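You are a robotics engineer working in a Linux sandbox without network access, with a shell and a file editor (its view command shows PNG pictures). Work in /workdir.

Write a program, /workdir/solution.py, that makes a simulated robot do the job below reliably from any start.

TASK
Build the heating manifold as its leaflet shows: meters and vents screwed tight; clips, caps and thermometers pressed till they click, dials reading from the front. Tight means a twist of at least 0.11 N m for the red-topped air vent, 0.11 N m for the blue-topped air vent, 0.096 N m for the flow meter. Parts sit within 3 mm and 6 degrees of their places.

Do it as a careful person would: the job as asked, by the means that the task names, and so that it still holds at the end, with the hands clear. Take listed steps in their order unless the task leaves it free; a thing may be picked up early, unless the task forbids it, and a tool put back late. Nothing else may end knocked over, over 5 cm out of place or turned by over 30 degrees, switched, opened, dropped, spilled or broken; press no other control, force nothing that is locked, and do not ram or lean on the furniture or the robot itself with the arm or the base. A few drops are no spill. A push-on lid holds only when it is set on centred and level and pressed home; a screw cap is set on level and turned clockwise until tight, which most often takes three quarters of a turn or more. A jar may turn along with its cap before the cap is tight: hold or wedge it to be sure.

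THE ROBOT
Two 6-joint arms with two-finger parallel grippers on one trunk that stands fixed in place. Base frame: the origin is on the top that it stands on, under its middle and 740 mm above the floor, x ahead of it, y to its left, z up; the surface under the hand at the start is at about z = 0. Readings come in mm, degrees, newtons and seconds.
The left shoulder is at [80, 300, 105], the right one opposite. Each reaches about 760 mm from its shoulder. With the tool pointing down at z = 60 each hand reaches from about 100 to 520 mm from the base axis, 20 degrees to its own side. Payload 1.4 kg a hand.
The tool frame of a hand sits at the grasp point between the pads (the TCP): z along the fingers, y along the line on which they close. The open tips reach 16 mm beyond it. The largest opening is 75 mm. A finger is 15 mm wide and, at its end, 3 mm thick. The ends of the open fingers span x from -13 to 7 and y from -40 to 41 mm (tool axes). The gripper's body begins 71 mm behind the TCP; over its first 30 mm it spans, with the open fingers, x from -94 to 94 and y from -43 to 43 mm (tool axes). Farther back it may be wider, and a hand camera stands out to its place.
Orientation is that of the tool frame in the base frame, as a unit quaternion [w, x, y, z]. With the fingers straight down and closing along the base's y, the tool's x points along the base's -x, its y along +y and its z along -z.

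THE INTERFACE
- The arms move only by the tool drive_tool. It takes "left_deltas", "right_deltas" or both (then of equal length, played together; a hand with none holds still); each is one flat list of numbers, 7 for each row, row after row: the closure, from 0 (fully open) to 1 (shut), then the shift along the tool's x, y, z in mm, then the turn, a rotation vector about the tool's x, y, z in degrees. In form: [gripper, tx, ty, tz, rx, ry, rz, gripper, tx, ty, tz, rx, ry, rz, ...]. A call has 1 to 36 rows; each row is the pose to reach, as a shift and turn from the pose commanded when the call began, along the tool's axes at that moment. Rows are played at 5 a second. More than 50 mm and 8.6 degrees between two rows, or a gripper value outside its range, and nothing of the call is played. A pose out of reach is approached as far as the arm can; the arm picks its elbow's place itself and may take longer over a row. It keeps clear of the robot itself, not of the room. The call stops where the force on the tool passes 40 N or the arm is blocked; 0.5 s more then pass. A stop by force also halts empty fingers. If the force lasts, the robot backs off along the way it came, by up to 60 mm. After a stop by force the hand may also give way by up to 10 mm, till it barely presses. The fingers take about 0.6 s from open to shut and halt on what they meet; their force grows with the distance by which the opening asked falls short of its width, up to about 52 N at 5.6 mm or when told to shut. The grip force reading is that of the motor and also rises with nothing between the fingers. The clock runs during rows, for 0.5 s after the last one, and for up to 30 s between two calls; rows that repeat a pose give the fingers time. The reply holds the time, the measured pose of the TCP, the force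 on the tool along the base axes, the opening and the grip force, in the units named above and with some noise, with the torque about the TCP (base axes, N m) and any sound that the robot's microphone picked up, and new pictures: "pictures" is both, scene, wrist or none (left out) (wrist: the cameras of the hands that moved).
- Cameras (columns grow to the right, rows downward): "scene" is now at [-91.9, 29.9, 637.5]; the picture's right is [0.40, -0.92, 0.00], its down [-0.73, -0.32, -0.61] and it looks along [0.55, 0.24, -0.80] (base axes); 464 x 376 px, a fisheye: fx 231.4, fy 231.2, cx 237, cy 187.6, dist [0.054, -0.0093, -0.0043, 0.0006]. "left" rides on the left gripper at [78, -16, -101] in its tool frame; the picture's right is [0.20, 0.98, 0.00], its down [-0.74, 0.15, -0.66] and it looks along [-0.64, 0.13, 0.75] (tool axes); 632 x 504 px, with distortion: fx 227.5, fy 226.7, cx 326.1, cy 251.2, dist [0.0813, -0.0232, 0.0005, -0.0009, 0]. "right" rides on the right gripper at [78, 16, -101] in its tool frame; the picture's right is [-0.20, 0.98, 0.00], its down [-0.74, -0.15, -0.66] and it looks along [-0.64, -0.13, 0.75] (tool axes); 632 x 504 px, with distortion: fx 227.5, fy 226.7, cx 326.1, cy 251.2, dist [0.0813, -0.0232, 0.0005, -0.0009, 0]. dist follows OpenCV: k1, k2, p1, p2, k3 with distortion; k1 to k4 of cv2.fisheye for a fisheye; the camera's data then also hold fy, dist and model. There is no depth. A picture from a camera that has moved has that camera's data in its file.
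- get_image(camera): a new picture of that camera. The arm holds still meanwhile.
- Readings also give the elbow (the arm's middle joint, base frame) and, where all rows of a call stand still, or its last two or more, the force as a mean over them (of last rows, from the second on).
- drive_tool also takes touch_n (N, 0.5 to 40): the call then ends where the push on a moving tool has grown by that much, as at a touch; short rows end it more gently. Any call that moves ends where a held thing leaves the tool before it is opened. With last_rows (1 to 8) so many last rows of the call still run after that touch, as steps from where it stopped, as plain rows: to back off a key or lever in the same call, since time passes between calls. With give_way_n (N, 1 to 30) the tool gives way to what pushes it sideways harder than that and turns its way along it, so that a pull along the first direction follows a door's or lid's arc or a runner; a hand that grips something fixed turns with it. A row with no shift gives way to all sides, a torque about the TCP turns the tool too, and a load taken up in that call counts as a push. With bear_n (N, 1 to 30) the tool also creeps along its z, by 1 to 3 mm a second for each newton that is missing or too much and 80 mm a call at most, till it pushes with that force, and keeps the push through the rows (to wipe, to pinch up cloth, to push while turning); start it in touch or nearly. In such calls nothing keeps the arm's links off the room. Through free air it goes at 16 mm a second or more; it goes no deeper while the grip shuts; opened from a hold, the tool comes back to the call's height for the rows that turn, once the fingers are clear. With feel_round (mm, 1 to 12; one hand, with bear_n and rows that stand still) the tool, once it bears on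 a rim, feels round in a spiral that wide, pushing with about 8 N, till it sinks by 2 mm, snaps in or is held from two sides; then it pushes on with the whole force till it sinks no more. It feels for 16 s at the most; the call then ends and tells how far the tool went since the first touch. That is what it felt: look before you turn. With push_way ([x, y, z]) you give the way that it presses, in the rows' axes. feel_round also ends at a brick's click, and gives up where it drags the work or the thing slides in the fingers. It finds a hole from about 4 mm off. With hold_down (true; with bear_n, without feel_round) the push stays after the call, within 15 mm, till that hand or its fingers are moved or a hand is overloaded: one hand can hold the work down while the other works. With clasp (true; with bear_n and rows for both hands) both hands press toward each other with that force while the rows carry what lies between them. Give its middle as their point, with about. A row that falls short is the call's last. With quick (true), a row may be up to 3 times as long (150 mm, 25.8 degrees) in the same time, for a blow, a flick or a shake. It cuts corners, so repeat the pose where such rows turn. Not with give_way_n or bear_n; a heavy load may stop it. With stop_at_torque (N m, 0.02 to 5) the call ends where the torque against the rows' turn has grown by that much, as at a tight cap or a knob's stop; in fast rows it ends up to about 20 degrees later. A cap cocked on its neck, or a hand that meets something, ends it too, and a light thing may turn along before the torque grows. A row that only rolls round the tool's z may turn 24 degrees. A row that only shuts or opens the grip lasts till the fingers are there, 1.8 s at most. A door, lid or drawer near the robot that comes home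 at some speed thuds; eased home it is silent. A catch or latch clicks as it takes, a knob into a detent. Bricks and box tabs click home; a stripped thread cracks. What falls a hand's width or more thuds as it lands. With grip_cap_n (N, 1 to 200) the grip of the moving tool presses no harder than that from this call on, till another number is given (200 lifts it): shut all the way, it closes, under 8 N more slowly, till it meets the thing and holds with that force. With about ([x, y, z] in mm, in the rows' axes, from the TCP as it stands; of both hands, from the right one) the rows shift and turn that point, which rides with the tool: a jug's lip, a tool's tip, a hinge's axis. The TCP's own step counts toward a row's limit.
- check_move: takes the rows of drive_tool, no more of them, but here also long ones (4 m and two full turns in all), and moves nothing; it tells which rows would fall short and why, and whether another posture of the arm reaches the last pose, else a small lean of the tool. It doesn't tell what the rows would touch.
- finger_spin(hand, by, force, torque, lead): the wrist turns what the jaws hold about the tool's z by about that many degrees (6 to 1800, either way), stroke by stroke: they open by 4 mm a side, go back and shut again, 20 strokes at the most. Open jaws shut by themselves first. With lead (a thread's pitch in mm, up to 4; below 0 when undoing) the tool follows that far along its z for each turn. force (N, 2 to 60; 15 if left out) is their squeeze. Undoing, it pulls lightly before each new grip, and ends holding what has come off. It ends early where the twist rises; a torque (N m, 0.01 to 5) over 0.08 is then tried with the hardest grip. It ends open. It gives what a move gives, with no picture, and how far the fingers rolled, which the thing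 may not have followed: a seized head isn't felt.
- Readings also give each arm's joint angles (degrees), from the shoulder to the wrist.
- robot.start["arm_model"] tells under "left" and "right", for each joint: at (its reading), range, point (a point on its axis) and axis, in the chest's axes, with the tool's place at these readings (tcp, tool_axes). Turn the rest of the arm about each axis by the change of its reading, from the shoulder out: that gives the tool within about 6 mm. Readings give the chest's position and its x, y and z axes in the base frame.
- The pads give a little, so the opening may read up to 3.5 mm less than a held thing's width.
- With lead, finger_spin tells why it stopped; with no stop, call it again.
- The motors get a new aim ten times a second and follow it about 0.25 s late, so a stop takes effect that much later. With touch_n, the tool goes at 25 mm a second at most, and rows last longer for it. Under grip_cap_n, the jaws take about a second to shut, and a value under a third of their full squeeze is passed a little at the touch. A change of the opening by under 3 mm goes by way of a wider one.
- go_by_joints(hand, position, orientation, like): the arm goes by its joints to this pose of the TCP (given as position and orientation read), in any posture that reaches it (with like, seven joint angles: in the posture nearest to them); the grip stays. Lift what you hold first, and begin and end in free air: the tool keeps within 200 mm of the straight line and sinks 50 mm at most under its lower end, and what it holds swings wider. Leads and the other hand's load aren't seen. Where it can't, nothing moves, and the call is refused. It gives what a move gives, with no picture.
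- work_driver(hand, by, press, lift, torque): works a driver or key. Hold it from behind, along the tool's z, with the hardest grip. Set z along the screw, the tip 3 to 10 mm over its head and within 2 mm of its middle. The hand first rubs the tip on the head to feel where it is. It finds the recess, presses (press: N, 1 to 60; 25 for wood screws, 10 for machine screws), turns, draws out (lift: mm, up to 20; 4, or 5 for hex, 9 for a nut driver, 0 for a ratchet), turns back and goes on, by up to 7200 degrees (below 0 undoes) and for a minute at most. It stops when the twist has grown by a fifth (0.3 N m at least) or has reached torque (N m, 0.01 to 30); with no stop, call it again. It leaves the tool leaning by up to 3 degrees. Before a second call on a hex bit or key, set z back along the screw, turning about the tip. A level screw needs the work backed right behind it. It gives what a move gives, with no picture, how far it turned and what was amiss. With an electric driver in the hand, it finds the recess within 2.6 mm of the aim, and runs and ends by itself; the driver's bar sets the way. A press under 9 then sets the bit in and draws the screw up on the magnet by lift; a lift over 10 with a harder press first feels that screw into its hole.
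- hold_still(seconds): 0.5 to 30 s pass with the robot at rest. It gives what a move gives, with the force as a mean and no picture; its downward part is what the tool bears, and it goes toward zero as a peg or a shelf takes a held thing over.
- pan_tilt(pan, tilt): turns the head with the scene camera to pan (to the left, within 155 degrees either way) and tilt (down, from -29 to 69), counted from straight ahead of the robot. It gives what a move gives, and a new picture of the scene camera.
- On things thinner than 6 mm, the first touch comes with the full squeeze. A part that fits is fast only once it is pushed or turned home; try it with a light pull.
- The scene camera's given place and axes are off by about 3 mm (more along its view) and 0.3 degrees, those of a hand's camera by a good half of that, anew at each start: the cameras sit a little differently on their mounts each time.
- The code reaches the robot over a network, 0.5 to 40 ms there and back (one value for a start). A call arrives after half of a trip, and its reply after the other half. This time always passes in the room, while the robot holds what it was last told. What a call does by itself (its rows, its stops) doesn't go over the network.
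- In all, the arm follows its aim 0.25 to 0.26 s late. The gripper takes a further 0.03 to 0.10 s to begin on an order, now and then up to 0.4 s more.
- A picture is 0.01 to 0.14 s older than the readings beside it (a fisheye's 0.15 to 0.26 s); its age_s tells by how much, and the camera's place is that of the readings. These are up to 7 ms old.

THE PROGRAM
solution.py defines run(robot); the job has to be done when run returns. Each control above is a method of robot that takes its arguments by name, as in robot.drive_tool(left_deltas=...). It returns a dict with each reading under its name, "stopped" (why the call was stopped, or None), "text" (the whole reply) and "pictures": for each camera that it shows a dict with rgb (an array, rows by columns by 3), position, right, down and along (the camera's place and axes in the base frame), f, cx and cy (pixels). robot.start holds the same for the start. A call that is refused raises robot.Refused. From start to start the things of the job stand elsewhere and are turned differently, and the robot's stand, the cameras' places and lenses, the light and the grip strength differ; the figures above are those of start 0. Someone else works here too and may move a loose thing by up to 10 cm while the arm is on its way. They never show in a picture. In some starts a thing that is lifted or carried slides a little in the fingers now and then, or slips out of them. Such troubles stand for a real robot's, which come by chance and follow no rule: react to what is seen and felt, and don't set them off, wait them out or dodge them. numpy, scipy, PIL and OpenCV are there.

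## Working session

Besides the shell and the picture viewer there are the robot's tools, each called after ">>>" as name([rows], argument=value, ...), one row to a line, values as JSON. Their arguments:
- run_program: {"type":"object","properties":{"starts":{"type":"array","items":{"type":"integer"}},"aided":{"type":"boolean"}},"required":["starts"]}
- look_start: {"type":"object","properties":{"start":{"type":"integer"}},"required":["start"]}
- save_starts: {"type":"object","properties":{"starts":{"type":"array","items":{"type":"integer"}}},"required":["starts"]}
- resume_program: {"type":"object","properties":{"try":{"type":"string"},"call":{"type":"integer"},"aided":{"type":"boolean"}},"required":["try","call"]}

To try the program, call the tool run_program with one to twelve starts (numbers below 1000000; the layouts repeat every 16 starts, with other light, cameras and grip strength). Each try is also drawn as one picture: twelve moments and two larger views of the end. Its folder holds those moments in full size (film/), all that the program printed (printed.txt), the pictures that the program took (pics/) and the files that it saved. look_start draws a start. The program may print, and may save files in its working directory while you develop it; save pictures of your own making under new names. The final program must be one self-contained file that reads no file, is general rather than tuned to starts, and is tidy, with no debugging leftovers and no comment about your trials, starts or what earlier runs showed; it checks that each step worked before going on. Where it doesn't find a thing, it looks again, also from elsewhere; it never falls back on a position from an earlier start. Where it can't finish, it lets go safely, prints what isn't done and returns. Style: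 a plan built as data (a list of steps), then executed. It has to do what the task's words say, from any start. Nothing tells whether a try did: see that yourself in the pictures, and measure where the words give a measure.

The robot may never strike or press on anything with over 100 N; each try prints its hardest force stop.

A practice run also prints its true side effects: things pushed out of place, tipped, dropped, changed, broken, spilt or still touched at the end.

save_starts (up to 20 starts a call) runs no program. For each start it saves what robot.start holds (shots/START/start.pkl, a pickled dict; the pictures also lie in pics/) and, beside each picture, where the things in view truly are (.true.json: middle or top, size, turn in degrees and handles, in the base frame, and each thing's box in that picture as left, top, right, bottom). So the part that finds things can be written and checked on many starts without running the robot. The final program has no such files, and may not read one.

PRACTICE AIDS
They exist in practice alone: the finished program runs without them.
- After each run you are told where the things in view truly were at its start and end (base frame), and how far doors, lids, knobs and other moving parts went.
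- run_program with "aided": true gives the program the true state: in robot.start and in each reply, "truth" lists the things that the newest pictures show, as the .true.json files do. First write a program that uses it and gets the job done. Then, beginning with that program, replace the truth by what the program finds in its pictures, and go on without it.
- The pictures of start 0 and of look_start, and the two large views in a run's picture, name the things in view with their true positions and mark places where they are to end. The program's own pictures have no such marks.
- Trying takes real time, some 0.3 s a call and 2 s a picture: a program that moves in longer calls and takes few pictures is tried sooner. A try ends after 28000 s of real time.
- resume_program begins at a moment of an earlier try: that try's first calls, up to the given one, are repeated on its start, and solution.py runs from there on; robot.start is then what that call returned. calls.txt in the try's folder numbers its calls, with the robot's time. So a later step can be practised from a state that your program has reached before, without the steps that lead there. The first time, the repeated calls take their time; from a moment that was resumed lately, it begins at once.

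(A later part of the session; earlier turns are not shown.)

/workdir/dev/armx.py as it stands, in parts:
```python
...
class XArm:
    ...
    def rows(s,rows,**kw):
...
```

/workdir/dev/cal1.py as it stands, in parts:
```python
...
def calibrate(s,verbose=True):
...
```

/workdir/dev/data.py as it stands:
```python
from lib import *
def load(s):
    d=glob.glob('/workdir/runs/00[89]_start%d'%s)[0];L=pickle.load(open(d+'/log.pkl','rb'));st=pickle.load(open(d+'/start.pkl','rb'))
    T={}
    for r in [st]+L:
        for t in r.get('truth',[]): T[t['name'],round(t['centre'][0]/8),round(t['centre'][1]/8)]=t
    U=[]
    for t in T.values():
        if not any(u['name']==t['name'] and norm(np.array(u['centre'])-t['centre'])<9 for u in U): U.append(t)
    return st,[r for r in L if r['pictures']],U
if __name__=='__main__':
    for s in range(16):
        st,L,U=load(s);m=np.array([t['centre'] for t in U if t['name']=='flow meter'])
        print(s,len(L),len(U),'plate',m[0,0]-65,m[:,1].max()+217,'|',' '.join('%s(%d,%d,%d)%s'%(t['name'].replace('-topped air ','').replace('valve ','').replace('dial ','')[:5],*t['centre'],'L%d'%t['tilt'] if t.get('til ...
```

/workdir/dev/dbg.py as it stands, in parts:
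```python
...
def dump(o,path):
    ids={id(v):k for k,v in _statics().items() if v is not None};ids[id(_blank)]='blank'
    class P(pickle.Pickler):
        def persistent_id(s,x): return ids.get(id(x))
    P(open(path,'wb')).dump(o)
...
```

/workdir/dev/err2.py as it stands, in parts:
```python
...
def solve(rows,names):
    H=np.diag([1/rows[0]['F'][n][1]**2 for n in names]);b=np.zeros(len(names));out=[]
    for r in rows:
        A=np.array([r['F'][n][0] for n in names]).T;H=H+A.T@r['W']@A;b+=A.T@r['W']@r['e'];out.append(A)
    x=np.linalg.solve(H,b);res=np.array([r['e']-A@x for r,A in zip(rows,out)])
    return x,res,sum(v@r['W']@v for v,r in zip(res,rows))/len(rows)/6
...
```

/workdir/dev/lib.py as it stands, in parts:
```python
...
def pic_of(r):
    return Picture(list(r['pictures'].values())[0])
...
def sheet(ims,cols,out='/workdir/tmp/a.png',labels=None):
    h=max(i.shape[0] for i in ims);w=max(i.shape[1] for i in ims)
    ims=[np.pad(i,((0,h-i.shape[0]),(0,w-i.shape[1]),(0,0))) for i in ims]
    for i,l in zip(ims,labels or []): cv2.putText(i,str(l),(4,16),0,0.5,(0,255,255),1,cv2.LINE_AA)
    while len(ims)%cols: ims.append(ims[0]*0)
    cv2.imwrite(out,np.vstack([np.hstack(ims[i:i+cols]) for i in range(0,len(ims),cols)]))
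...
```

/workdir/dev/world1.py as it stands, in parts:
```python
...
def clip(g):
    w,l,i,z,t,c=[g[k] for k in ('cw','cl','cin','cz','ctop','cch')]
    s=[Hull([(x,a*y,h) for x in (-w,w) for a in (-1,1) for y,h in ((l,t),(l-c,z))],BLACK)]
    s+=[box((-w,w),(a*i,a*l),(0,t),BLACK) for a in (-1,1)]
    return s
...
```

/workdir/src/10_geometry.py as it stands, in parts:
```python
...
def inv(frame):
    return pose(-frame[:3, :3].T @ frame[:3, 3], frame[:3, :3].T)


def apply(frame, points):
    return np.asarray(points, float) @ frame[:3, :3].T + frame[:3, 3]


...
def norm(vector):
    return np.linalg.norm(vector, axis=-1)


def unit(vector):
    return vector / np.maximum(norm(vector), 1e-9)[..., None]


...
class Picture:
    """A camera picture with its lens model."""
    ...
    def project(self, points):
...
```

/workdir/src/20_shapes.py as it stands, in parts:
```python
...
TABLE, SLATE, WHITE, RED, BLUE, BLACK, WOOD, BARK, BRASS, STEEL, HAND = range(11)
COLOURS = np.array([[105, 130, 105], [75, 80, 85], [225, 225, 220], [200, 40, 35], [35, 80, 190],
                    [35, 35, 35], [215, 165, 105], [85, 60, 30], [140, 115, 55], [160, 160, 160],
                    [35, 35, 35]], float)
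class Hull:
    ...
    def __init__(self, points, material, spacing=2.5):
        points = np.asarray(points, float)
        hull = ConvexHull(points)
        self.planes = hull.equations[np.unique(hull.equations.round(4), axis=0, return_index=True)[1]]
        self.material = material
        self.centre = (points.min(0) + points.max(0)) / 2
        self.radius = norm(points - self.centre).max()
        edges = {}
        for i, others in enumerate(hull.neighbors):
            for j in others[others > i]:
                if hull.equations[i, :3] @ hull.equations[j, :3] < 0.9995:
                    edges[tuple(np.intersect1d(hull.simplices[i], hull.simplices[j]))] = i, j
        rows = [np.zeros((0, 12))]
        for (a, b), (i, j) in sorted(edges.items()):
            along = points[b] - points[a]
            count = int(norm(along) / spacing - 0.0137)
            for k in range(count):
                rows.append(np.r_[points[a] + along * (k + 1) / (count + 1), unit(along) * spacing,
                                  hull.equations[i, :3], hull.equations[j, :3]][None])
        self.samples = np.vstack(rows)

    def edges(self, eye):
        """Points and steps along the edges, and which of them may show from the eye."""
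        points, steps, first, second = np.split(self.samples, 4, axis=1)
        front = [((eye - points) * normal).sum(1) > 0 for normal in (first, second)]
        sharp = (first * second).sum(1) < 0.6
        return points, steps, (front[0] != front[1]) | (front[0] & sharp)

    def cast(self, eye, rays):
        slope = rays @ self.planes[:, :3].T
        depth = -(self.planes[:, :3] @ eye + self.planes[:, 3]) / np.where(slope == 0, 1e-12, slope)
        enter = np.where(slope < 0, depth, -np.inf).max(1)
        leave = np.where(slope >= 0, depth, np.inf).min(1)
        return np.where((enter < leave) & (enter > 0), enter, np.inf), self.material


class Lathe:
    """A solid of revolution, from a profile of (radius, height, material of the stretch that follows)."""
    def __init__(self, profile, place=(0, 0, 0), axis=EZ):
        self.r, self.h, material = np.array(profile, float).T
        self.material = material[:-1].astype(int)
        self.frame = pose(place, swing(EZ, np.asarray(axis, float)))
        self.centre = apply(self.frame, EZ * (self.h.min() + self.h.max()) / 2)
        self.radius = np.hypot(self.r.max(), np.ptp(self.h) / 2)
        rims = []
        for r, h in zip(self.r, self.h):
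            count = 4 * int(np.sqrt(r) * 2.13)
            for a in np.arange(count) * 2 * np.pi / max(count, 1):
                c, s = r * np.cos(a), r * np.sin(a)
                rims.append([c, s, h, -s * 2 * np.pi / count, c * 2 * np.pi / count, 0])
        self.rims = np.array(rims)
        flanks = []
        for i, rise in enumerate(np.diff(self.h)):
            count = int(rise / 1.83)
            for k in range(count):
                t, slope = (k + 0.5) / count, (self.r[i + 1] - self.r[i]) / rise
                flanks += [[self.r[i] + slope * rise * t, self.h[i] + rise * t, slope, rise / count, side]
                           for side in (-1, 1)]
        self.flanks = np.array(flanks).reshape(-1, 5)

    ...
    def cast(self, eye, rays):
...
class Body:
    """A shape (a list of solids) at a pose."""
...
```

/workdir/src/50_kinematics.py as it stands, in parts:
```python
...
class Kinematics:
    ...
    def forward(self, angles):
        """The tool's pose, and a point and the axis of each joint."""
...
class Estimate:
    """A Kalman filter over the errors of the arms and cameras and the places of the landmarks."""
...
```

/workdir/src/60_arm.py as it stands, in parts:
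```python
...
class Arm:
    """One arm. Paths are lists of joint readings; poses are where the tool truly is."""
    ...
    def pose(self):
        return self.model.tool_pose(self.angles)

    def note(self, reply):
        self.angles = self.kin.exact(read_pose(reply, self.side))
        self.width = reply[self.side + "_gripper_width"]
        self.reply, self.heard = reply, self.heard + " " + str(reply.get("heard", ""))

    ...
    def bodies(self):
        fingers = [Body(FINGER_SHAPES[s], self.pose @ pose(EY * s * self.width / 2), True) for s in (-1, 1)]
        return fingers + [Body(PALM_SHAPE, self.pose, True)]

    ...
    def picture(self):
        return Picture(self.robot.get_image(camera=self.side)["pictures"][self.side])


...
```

View /workdir/tmp/a.png

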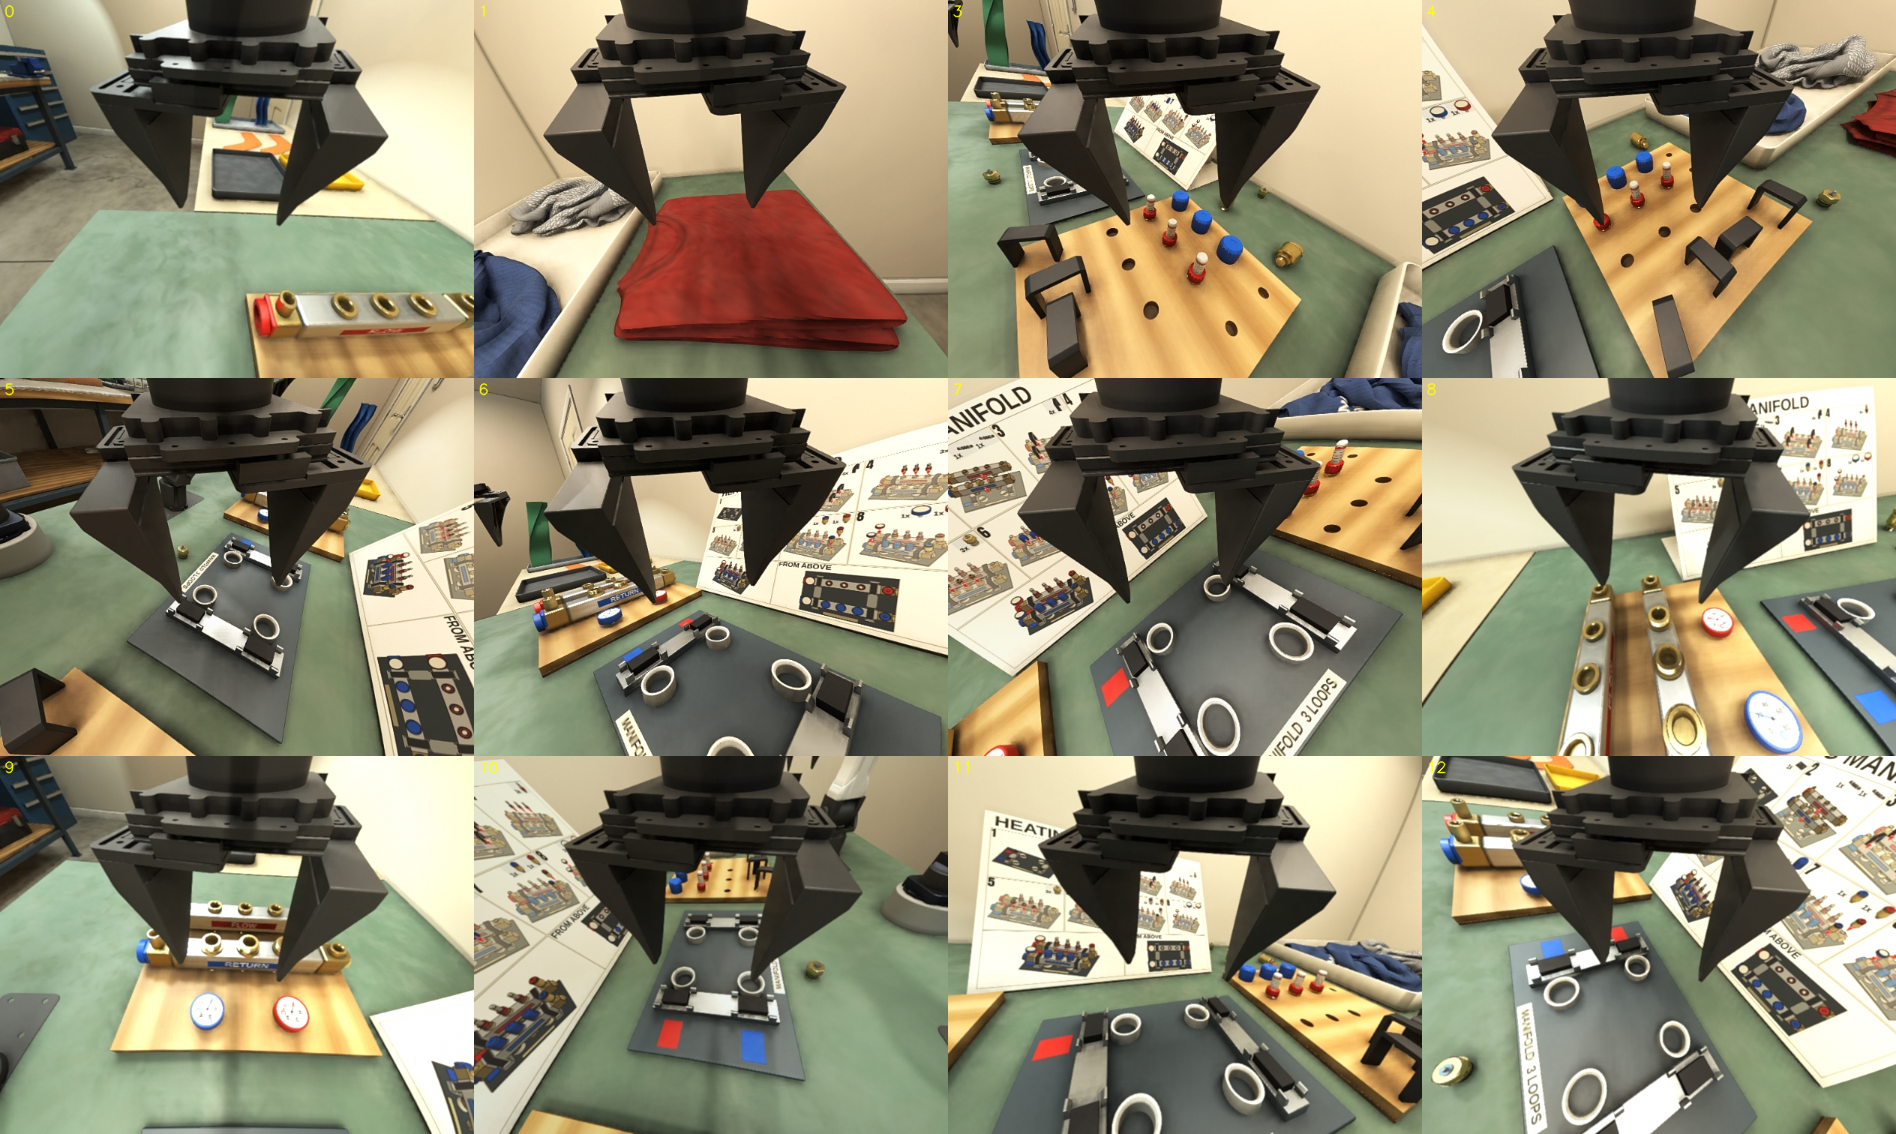

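```bash
cd /workdir; export OMP_NUM_THREADS=1 OPENBLAS_NUM_THREADS=1; cat > dev/lab1.py <<'E'
from cal1 import *
for s in map(int,sys.argv[1:]):
    E,M,marks,B,out=calibrate(s,False);rows=[]
    for p,h,o,res in out:
        u,v=np.meshgrid(np.arange(p.size[0]),np.arange(p.size[1]));px=np.c_[u.ravel(),v.ravel()]
        rays=p.rays(px);d,m,i=cast(marks+B+o,p.pose[:3,3],rays)
        g=p.pose[:3,3]+rays*(-p.pose[2,3]/np.minimum(rays[:,2:],-1e-6))
        P=marks[0].pose[:2,3]
        table=(g[:,0]>120)&(g[:,0]<P[0]+150)&(g[:,1]>P[1]-470)&(g[:,1]<560)
        m=np.where((i<0)&~table,-1,m).reshape(u.shape).astype(np.int8)
        rows.append(dict(hand=h,rgb=p.rgb,mat=m,idx=i.reshape(u.shape).astype(np.int8),pose=p.pose,ok=res[1]@res[2]/max(res[2].sum(),1),wt=res[2].sum()))
    pickle.dump((rows,['plate','lt','rt']+[b.name for b in B]),open('/workdir/tmp/lab%d.pkl'%s,'wb'))
    print(s,' '.join('%s%s'%(r['hand'][0],np.median(r['rgb'][r['mat']==0],0).astype(int)) for r in rows if (r['mat']==0).sum()>100).replace('  ',' '),flush=True)
E
(python dev/lab1.py 0 1 2 3 4 5 6 7 > tmp/o1.txt &  python dev/lab1.py 8 9 10 11 12 13 14 15 > tmp/o2.txt; wait); head -4 tmp/o1.txt; head -3 tmp/o2.txt
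```

```text
0 s[122 133 107] r[122 116 84] r[115 108 77] r[108 103 76] r[108 105 78] r[105 99 73] l[ 86 106 90] l[134 166 150] l[110 135 118] l[103 124 102] l[140 171 155] l[130 160 148]
1 s[ 95 113 97] r[84 95 77] r[ 89 103 84] r[102 118 98] r[ 90 107 88] r[114 134 114] l[105 118 96] l[130 143 121] l[108 121 99] l[84 90 70] l[81 88 72] l[49 54 43]
2 s[ 96 119 111] r[100 107 86] r[108 118 96] r[121 131 108] r[113 125 102] r[133 149 126] l[108 116 97] l[139 149 128] l[ 98 105 88] l[104 109 87] l[ 97 101 81] l[151 165 140] r[115 124 100]
3 s[151 159 125] r[111 116 89] r[113 122 94] r[136 146 113] r[111 120 92] r[91 99 75] l[139 143 109] l[156 161 125] l[157 163 125] l[139 146 111] l[113 118 90] l[150 154 118]
8 s[126 128 94] r[109 118 92] r[104 112 85] r[ 95 104 79] r[ 98 112 86] r[ 93 102 79] l[119 138 107] l[153 177 144] l[124 144 114] l[115 128 97] l[153 176 143] l[191 218 183]
9 s[135 151 116] r[137 150 114] r[125 136 101] r[122 134 101] r[133 149 117] r[120 133 101] l[142 161 123] l[155 178 143] l[126 146 114] l[127 145 112] l[152 173 140] l[161 183 152]
10 s[110 129 109] r[112 125 107] r[105 118 98] r[112 127 108] r[129 149 127] r[ 97 110 92] l[ 93 110 93] l[139 165 148] l[136 162 141] l[ 99 114 94] l[143 166 151] l[168 193 179]
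```

```bash
cd /workdir; export OMP_NUM_THREADS=1 OPENBLAS_NUM_THREADS=1; cat > dev/lab2.py <<'E'
from lib import *
def feat(rgb):
    l=np.log(rgb.astype(np.float32)+8);return np.stack([l.mean(-1),l[...,0]-l[...,1],l[...,2]-l[...,1]],-1)
X={m:[] for m in range(11)};rng=np.random.default_rng(0)
for s in range(16):
    rows,names=pickle.load(open('/workdir/tmp/lab%d.pkl'%s,'rb'))
    for r in rows:
        if r['ok']<.45 or r['wt']<60 or (r['mat']==0).sum()<2000: continue
        f=feat(cv2.GaussianBlur(r['rgb'].astype(np.float32),(0,0),.6));f-=np.median(f[r['mat']==0],0)
        for m in range(11):
            k=cv2.erode((r['mat']==m).astype(np.uint8),np.ones((3,3)))>0
            if m in (RED,BLUE,BRASS):
                # as many pixels from each body
                for i in np.unique(r['idx'][k]):
                    v=f[k&(r['idx']==i)];X[m].append(v[rng.permutation(len(v))[:30]])
            else:
                if m==BLACK: k&=r['idx']>2
                v=f[k];X[m].append(v[rng.permutation(len(v))[:200]])
X={m:np.vstack(v) for m,v in X.items()};pickle.dump(X,open('/workdir/tmp/X.pkl','wb'))
N='TABLE SLATE WHITE RED BLUE BLACK WOOD BARK BRASS STEEL HAND'.split()
ims=[]
for a,b,ra,rb in ((1,2,(-.8,1.8),(-1.3,1.4)),(2,0,(-1.3,1.4),(-2,1.2))):
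    for m in range(10):
        H=np.histogram2d(X[m][:,b],X[m][:,a],120,[rb,ra])[0][::-1];im=cv2.applyColorMap((np.log1p(H)/np.log1p(H.max())*255).astype(np.uint8),cv2.COLORMAP_INFERNO)
        im=cv2.resize(im,(240,240),interpolation=0);u=int(-ra[0]/(ra[1]-ra[0])*240);v=240-int(-rb[0]/(rb[1]-rb[0])*240);im[:,u]=90;im[v]=90;ims.append(im)
sheet(ims,5,labels=N[:10]*2)
for m in range(11): print(N[m],len(X[m]),np.median(X[m],0))
E
python dev/lab2.py
```

```text
TABLE 37600 [ 0. -0. -0.]
SLATE 34676 [-0.24  0.06  0.19]
WHITE 34162 [0.39 0.15 0.09]
RED 16182 [-0.64  1.29 -0.1 ]
BLUE 15315 [-0.38 -0.3   0.77]
BLACK 17241 [-0.83  0.2   0.08]
WOOD 37600 [ 0.25  0.33 -0.25]
BARK 33687 [-0.89  0.38 -0.29]
BRASS 17913 [-0.52  0.26 -0.36]
STEEL 37511 [0.15 0.14 0.12]
HAND 34400 [-0.99  0.18  0.06]
```

View /workdir/tmp/a.png

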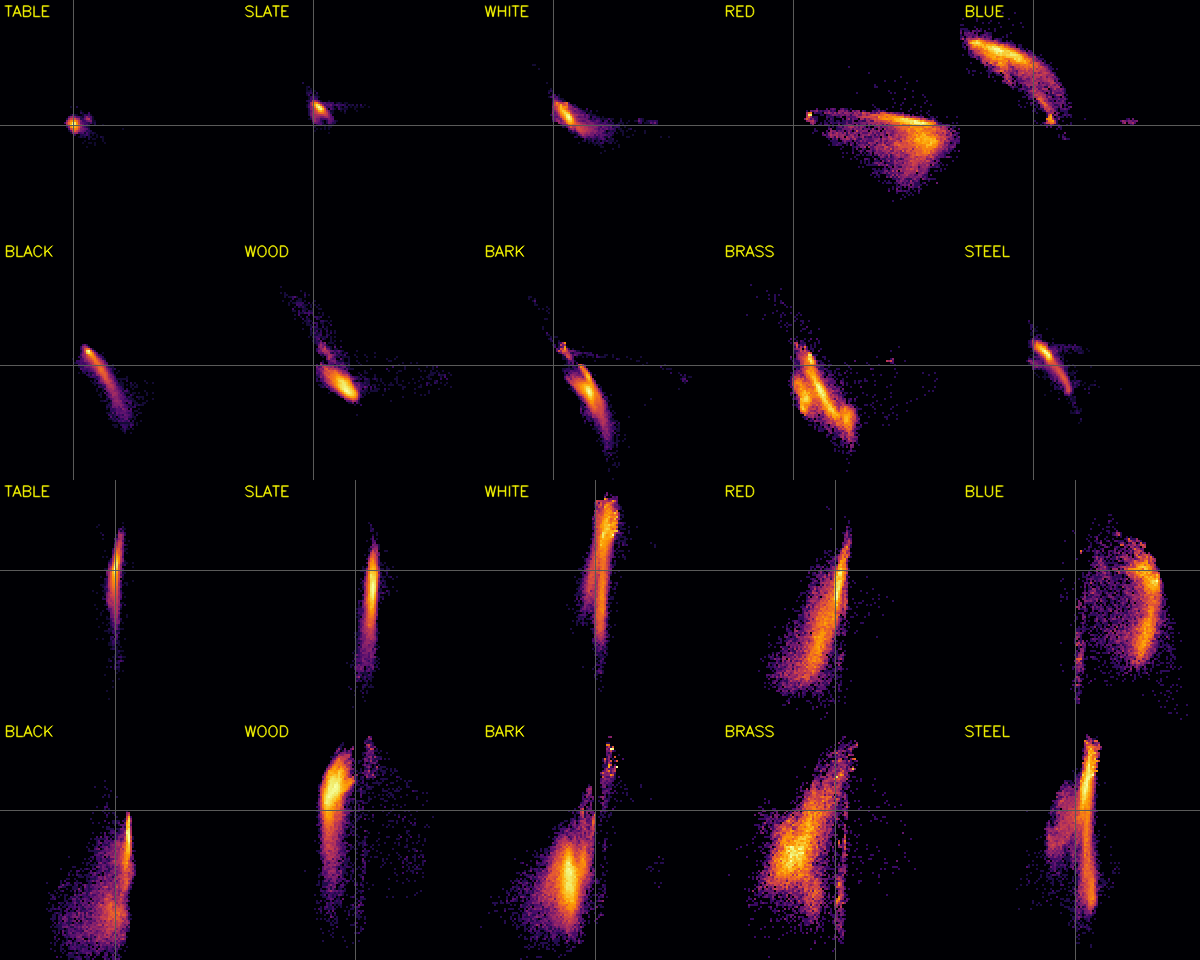

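```bash
cd /workdir; export OMP_NUM_THREADS=1 OPENBLAS_NUM_THREADS=1; cat > dev/lab3.py <<'E'
from lib import *
X=pickle.load(open('/workdir/tmp/X.pkl','rb'));N='TABLE SLATE WHITE RED BLUE BLACK WOOD BARK BRASS STEEL HAND'.split()
K=[2,2,2,2,2,3,2,2,3,2];rng=np.random.default_rng(0)
def dens(x,m,C):
    L=np.linalg.cholesky(C);z=np.linalg.solve(L,(x-m).T);return np.exp(-.5*(z*z).sum(0))/np.prod(np.diag(L))/15.75
print('SHADES = np.array([')
for m in range(10):
    x=X[m].astype(float)
    keep={TABLE:norm(x[:,1:])<.13,SLATE:norm(x[:,1:]-[.08,.17])<.2,RED:x[:,1]>.45,BLUE:(x[:,2]>.3),WOOD:(x[:,2]<-.02)&(x[:,1]<.7),BARK:x[:,2]<-.05,BRASS:(x[:,2]<.1)&(x[:,1]<.75),WHITE:x[:,1]<.45,STEEL:x[:,1]<.45}.get(m,x[:,0]<9)
    x=x[keep];x=x[rng.permutation(len(x))[:8000]];best=None
    for t in range(6):
        mu=x[rng.permutation(len(x))[:K[m]]];C=[np.cov(x.T)]*K[m];w=np.ones(K[m])/K[m]
        for it in range(50):
            D=np.stack([w[k]*dens(x,mu[k],C[k]) for k in range(K[m])]);R=D/(D.sum(0)+.01)
            w=R.sum(1)/R.sum();mu=R@x/R.sum(1)[:,None];C=[((x-mu[k]).T*R[k])@(x-mu[k])/R[k].sum()+np.diag([.08,.015,.015])**2 for k in range(K[m])]
        ll=np.log(D.sum(0)+.01).mean()
        if best is None or ll>best[0]: best=ll,w,mu,C
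    _,w,mu,C=best
    for k in np.argsort(-w):
        L=np.linalg.cholesky(C[k]);print('    (%s, %s),'%(N[m],', '.join('%d'%round(v*100) for v in [w[k],*mu[k],*L[np.tril_indices(3)]])))
E
python dev/lab3.py
```

```text
SHADES = np.array([
    (TABLE, 95, 0, 0, 0, 17, -1, 2, 1, 0, 3),
    (TABLE, 5, -45, 2, 0, 24, 0, 3, 0, -1, 3),
    (SLATE, 95, -25, 6, 19, 23, 0, 3, 1, -1, 3),
    (SLATE, 5, -86, 7, 12, 32, 0, 6, 1, 0, 5),
    (WHITE, 54, 8, 15, 9, 51, -2, 3, 2, -2, 4),
    (WHITE, 46, 44, 15, 10, 31, -7, 6, 7, -4, 6),
    (RED, 64, -91, 131, -22, 37, -9, 20, 8, 4, 11),
    (RED, 36, -22, 121, 3, 27, -12, 18, 3, -2, 3),
    (BLUE, 52, -8, -42, 78, 22, 5, 15, -6, -8, 7),
    (BLUE, 48, -82, -19, 74, 26, -4, 18, 2, -11, 6),
    (BLACK, 45, -45, 16, 14, 23, -1, 2, 1, -1, 2),
    (BLACK, 44, -121, 27, -3, 38, -1, 7, 1, -8, 6),
    (BLACK, 11, -147, 45, -35, 27, -2, 8, 0, -12, 10),
    (WOOD, 86, 28, 32, -24, 20, -3, 6, 3, -5, 5),
    (WOOD, 14, -28, 39, -27, 37, -1, 4, 0, -3, 6),
    (BARK, 54, -98, 36, -29, 26, 0, 6, -1, -4, 5),
    (BARK, 46, -85, 42, -33, 32, -4, 5, 8, -9, 10),
    (BRASS, 47, -22, 29, -30, 41, -6, 7, 13, -8, 9),
    (BRASS, 31, -82, 13, -31, 31, 1, 6, -7, 3, 15),
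    (BRASS, 22, -61, 54, -59, 27, -4, 6, 4, -3, 10),
    (STEEL, 66, 34, 13, 13, 29, -2, 4, 2, -3, 3),
    (STEEL, 34, -58, 18, 4, 44, 6, 8, -8, -10, 5),
```

```bash
cd /workdir; export OMP_NUM_THREADS=1 OPENBLAS_NUM_THREADS=1; cat > tmp/v.py <<'E'
import sys;sys.path.insert(0,'/workdir/dev')
from data import *
ims=[]
st,L,U=load(9);W=Estimate()
class R:pass
r=R();r.start=st
arms=[Arm(r,h,W) for h in('left','right')]
def show(p,bodies,sc=1):
    u,v=np.meshgrid(np.arange(p.size[0]),np.arange(p.size[1]));px=np.c_[u.ravel(),v.ravel()]
    d,m,i=cast(bodies,p.pose[:3,3],p.rays(px));k=(i>=0).reshape(u.shape).astype(np.uint8)
    im=p.rgb[:,:,::-1].copy();im[(cv2.dilate(k,np.ones((3,3)))>k)]=(255,0,255);return cv2.resize(im,None,fx=sc,fy=sc)
def links(a):
    T,pts,ax=a.kin.forward(a.angles);print(pts.round(),a.kin.wrist)
    j=[a.kin.base,pts[1],pts[2],pts[3],apply(T,[-44,0,-150])]
    return [Body([Lathe([(0,-40,HAND),(50,-40,HAND),(50,norm(q-p)+40,HAND),(0,norm(q-p)+40,HAND)],p,unit(q-p))],np.eye(4)) for p,q in zip(j,j[1:])]
p=Picture(st['pictures']['scene']);ims.append(show(p,sum([links(a)+a.bodies() for a in arms],[]),1.35))
p=Picture(st['pictures']['left']);ims.append(show(p,arms[0].bodies()))
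for a,l in zip(arms,L[:2]): a.note(l)
p=pic_of(L[2]);ims.append(show(p,sum([links(a)+a.bodies() for a in arms],[]),1.35))
sheet(ims,3)
E
python tmp/v.py | head -8
```

```text
[[ 60. 300.  64.]
 [ 80. 300. 105.]
 [196. 299. 342.]
 [448. 297. 353.]
 [486. 297. 278.]
 [445. 297. 244.]] [446.09 297.56 279.07]
[[  60. -300.   64.]
 [  80. -300.  105.]
```

View /workdir/tmp/a.png

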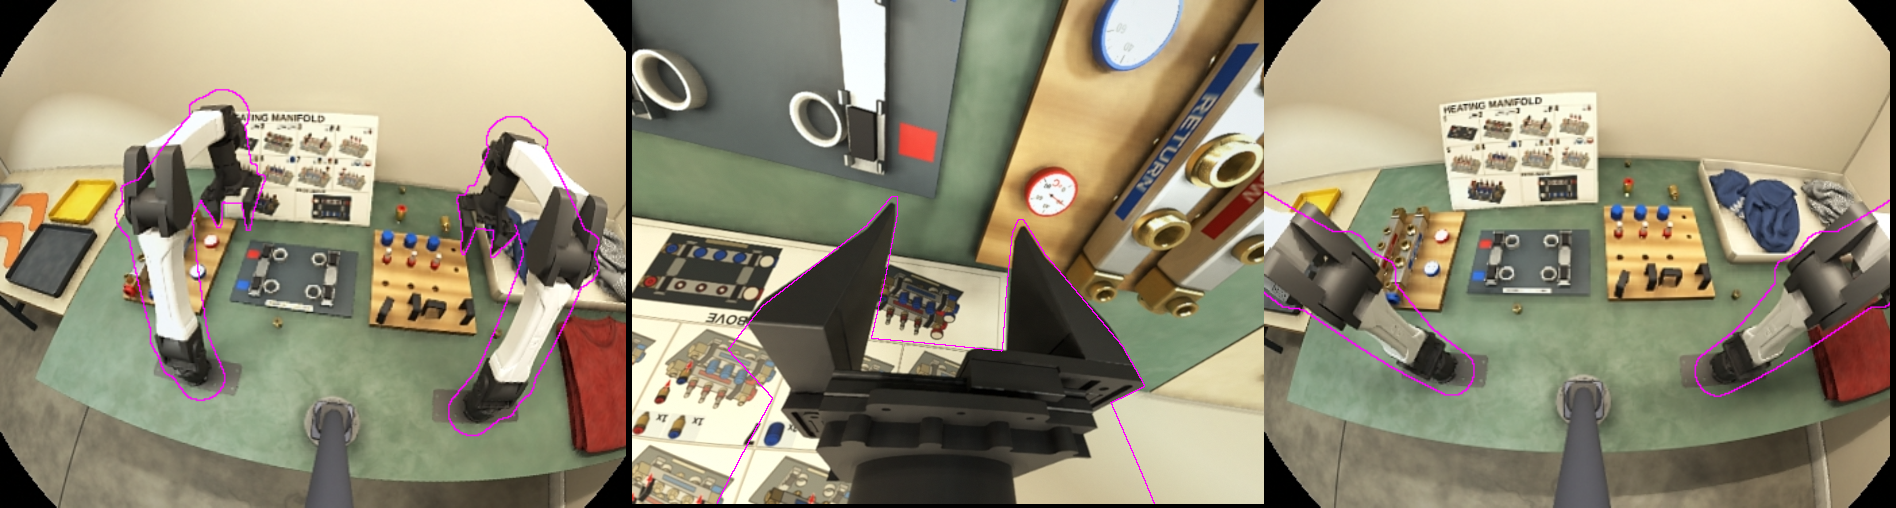

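```bash
cd /workdir
cat > src/45_view.py <<'E'


# ---------------------------------------------------------------------------
# Telling materials by their colour
# ---------------------------------------------------------------------------

# The shades of each material as a mixture of Gaussians over log brightness, log red/green and log blue/green,
# all relative to the table: weight, mean and the lower triangle of the covariance's root, in hundredths.
SHADES = [
    (TABLE, 95, 0, 0, 0, 19, -1, 2, 1, 0, 3), (TABLE, 5, -45, 2, 0, 24, 0, 3, 0, -1, 3),
    (SLATE, 95, -25, 6, 19, 23, 0, 3, 1, -1, 3), (SLATE, 5, -86, 7, 12, 32, 0, 6, 1, 0, 5),
    (WHITE, 54, 8, 15, 9, 51, -2, 3, 2, -2, 4), (WHITE, 46, 44, 15, 10, 31, -7, 6, 7, -4, 6),
    (RED, 64, -91, 131, -22, 37, -9, 20, 8, 4, 11), (RED, 36, -22, 121, 3, 27, -12, 18, 3, -2, 3),
    (BLUE, 52, -8, -42, 78, 22, 5, 15, -6, -8, 7), (BLUE, 48, -82, -19, 74, 26, -4, 18, 2, -11, 6),
    (BLACK, 45, -45, 16, 14, 23, -1, 2, 1, -1, 2), (BLACK, 44, -121, 27, -3, 38, -1, 7, 1, -8, 6),
    (BLACK, 11, -147, 45, -35, 27, -2, 8, 0, -12, 10),
    (WOOD, 86, 28, 32, -24, 20, -3, 6, 3, -5, 5), (WOOD, 14, -28, 39, -27, 37, -1, 4, 0, -3, 6),
    (BARK, 54, -98, 36, -29, 26, 0, 6, -1, -4, 5), (BARK, 46, -85, 42, -33, 32, -4, 5, 8, -9, 10),
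    (BRASS, 47, -22, 29, -30, 41, -6, 7, 13, -8, 9), (BRASS, 31, -82, 13, -31, 31, 1, 6, -7, 3, 15),
    (BRASS, 22, -61, 54, -59, 27, -4, 6, 4, -3, 10),
    (STEEL, 66, 34, 13, 13, 29, -2, 4, 2, -3, 3), (STEEL, 34, -58, 18, 4, 44, 6, 8, -8, -10, 5)]
SURE = 2.5


def likelihoods(picture):
    """For each material, the log likelihood of each pixel. The table, the greenest thing, sets the balance."""
    logs = np.log(picture.smooth + 8)
    shade = np.stack([logs.mean(-1), logs[..., 0] - logs[..., 1], logs[..., 2] - logs[..., 1]], -1)
    sample = shade[::4, ::4].reshape(-1, 3)
    green = -sample[:, 1] - 0.6 * sample[:, 2]
    shade -= np.median(sample[green > np.percentile(green, 96) - 0.08], 0)
    density = np.full((len(COLOURS), *shade.shape[:2]), 0.03, np.float32)
    for material, weight, *numbers in SHADES:
        root = np.zeros((3, 3), np.float32)
        root[np.tril_indices(3)] = np.array(numbers[3:]) / 100
        white = (shade - np.float32(numbers[:3]) / 100) @ np.linalg.inv(root).T
        distance = np.minimum(np.einsum("...i,...i", white, white), 60)
        density[material] += np.exp(-distance / 2) * np.float32(weight / 1575 / np.linalg.det(root))
    return np.log(density).astype(np.float16)


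class View:
    """A located picture beside a drawing of what is known to be in it."""

    def __init__(self, picture, robot):
        self.picture, self.likes = picture, likelihoods(picture)
        self.depth = np.full(self.likes.shape[1:], np.inf, np.float32)
        self.expected = self.likes[TABLE].copy()
        for body in robot:
            self.draw(body, 2)
        self.masked = cv2.dilate(np.uint8(np.isfinite(self.depth)), np.ones((7, 7))) > 0
        self.masked |= picture.rgb.max(-1) < 4

    @property
    def eye(self):
        return self.picture.pose[:3, 3]

    def scale(self, point):
        """Pixels for each mm at a point."""
        return self.picture.focal[0] / norm(point - self.eye)

    def covered(self, body, stride=None):
        """The pixels that a body covers, its depth and material there, and the area that each stands for."""
        outline = self.picture.project(apply(body.pose, body.corners()))
        low = np.clip(outline.min(0) - 4, 0, self.picture.size).astype(int)
        high = np.clip(outline.max(0) + 5, 0, self.picture.size).astype(int)
        stride = stride or max(1, int(np.sqrt((high - low).prod() / (300 + 60 * len(body.shape)))))
        pixels = np.mgrid[low[0]:high[0]:stride, low[1]:high[1]:stride].reshape(2, -1).T
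        depth, material, _ = cast([body], self.eye, self.picture.rays(pixels) if len(pixels) else np.zeros((0, 3)))
        hit = np.isfinite(depth)
        return pixels[hit], depth[hit], material[hit], stride ** 2

    def draw(self, body, stride=1):
        pixels, depth, material, _ = self.covered(body, stride)
        nearer = depth < self.depth[pixels[:, 1], pixels[:, 0]]
        u, v = pixels[nearer].T
        self.depth[v, u], self.expected[v, u] = depth[nearer], self.likes[material[nearer], v, u]

    def reset(self, bodies):
        self.depth[:], self.expected[:] = np.inf, self.likes[TABLE]
        for body in bodies:
            self.draw(body)

    def gains(self, part, shifts=np.zeros((1, 3))):
        """For each shift of a part: how much better it explains the picture, and how much of it would show."""
        pixels, depth, material, area = self.covered(part)
        places = part.middle + shifts
        offsets = np.rint(self.picture.project(places) - self.picture.project(part.middle)).astype(int)
        farther = norm(places - self.eye) - norm(part.middle - self.eye)
        u, v = pixels[:, 0] + offsets[:, :1], pixels[:, 1] + offsets[:, 1:]
        shown = (u >= 0) & (v >= 0) & (u < self.picture.size[0]) & (v < self.picture.size[1])
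        u, v = u * shown, v * shown
        shown &= ~self.masked[v, u] & (depth + farther[:, None] < self.depth[v, u] + 3)
        gain = np.clip(self.likes[material, v, u].astype(np.float32) - self.expected[v, u], -SURE, SURE)
        return np.stack([(gain * shown).sum(1) / SURE, shown.sum(1)]) * area / self.scale(part.middle)

    def patches(self, material):
        """The middles of the patches of a material that nothing known explains, and their radii in pixels."""
        odd = (self.likes[material] - self.expected > 1.2) & (self.likes[material] > self.likes.max(0) - 2)
        odd = cv2.medianBlur(np.uint8(odd & ~self.masked), 3)
        radius = cv2.GaussianBlur(cv2.distanceTransform(odd, cv2.DIST_L2, 3), (0, 0), 1)
        v, u = np.nonzero((radius > 0.9) & (radius == cv2.dilate(radius, np.ones((11, 11)))))
        return np.c_[u, v], radius[v, u]
E
python - <<'E'
s=open('/workdir/src/20_shapes.py').read()
s=s.replace('''        self.material = material
        self.centre = (points.min(0)''','''        self.material, self.corners = material, points
        self.centre = (points.min(0)''')
s=s.replace('''        self.rims = np.array(rims)
''','''        self.rims = np.array(rims)
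        self.corners = apply(self.frame, self.rims[::3, :3])
''')
s=s.replace('''    def edges(self, eye):
        eye = apply(inv(self.pose), eye)
''','''    def corners(self):
        return np.vstack([solid.corners for solid in self.shape])

    def edges(self, eye):
        eye = apply(inv(self.pose), eye)
''')
open('/workdir/src/20_shapes.py','w').write(s)
E
```

```text
(no output)
```

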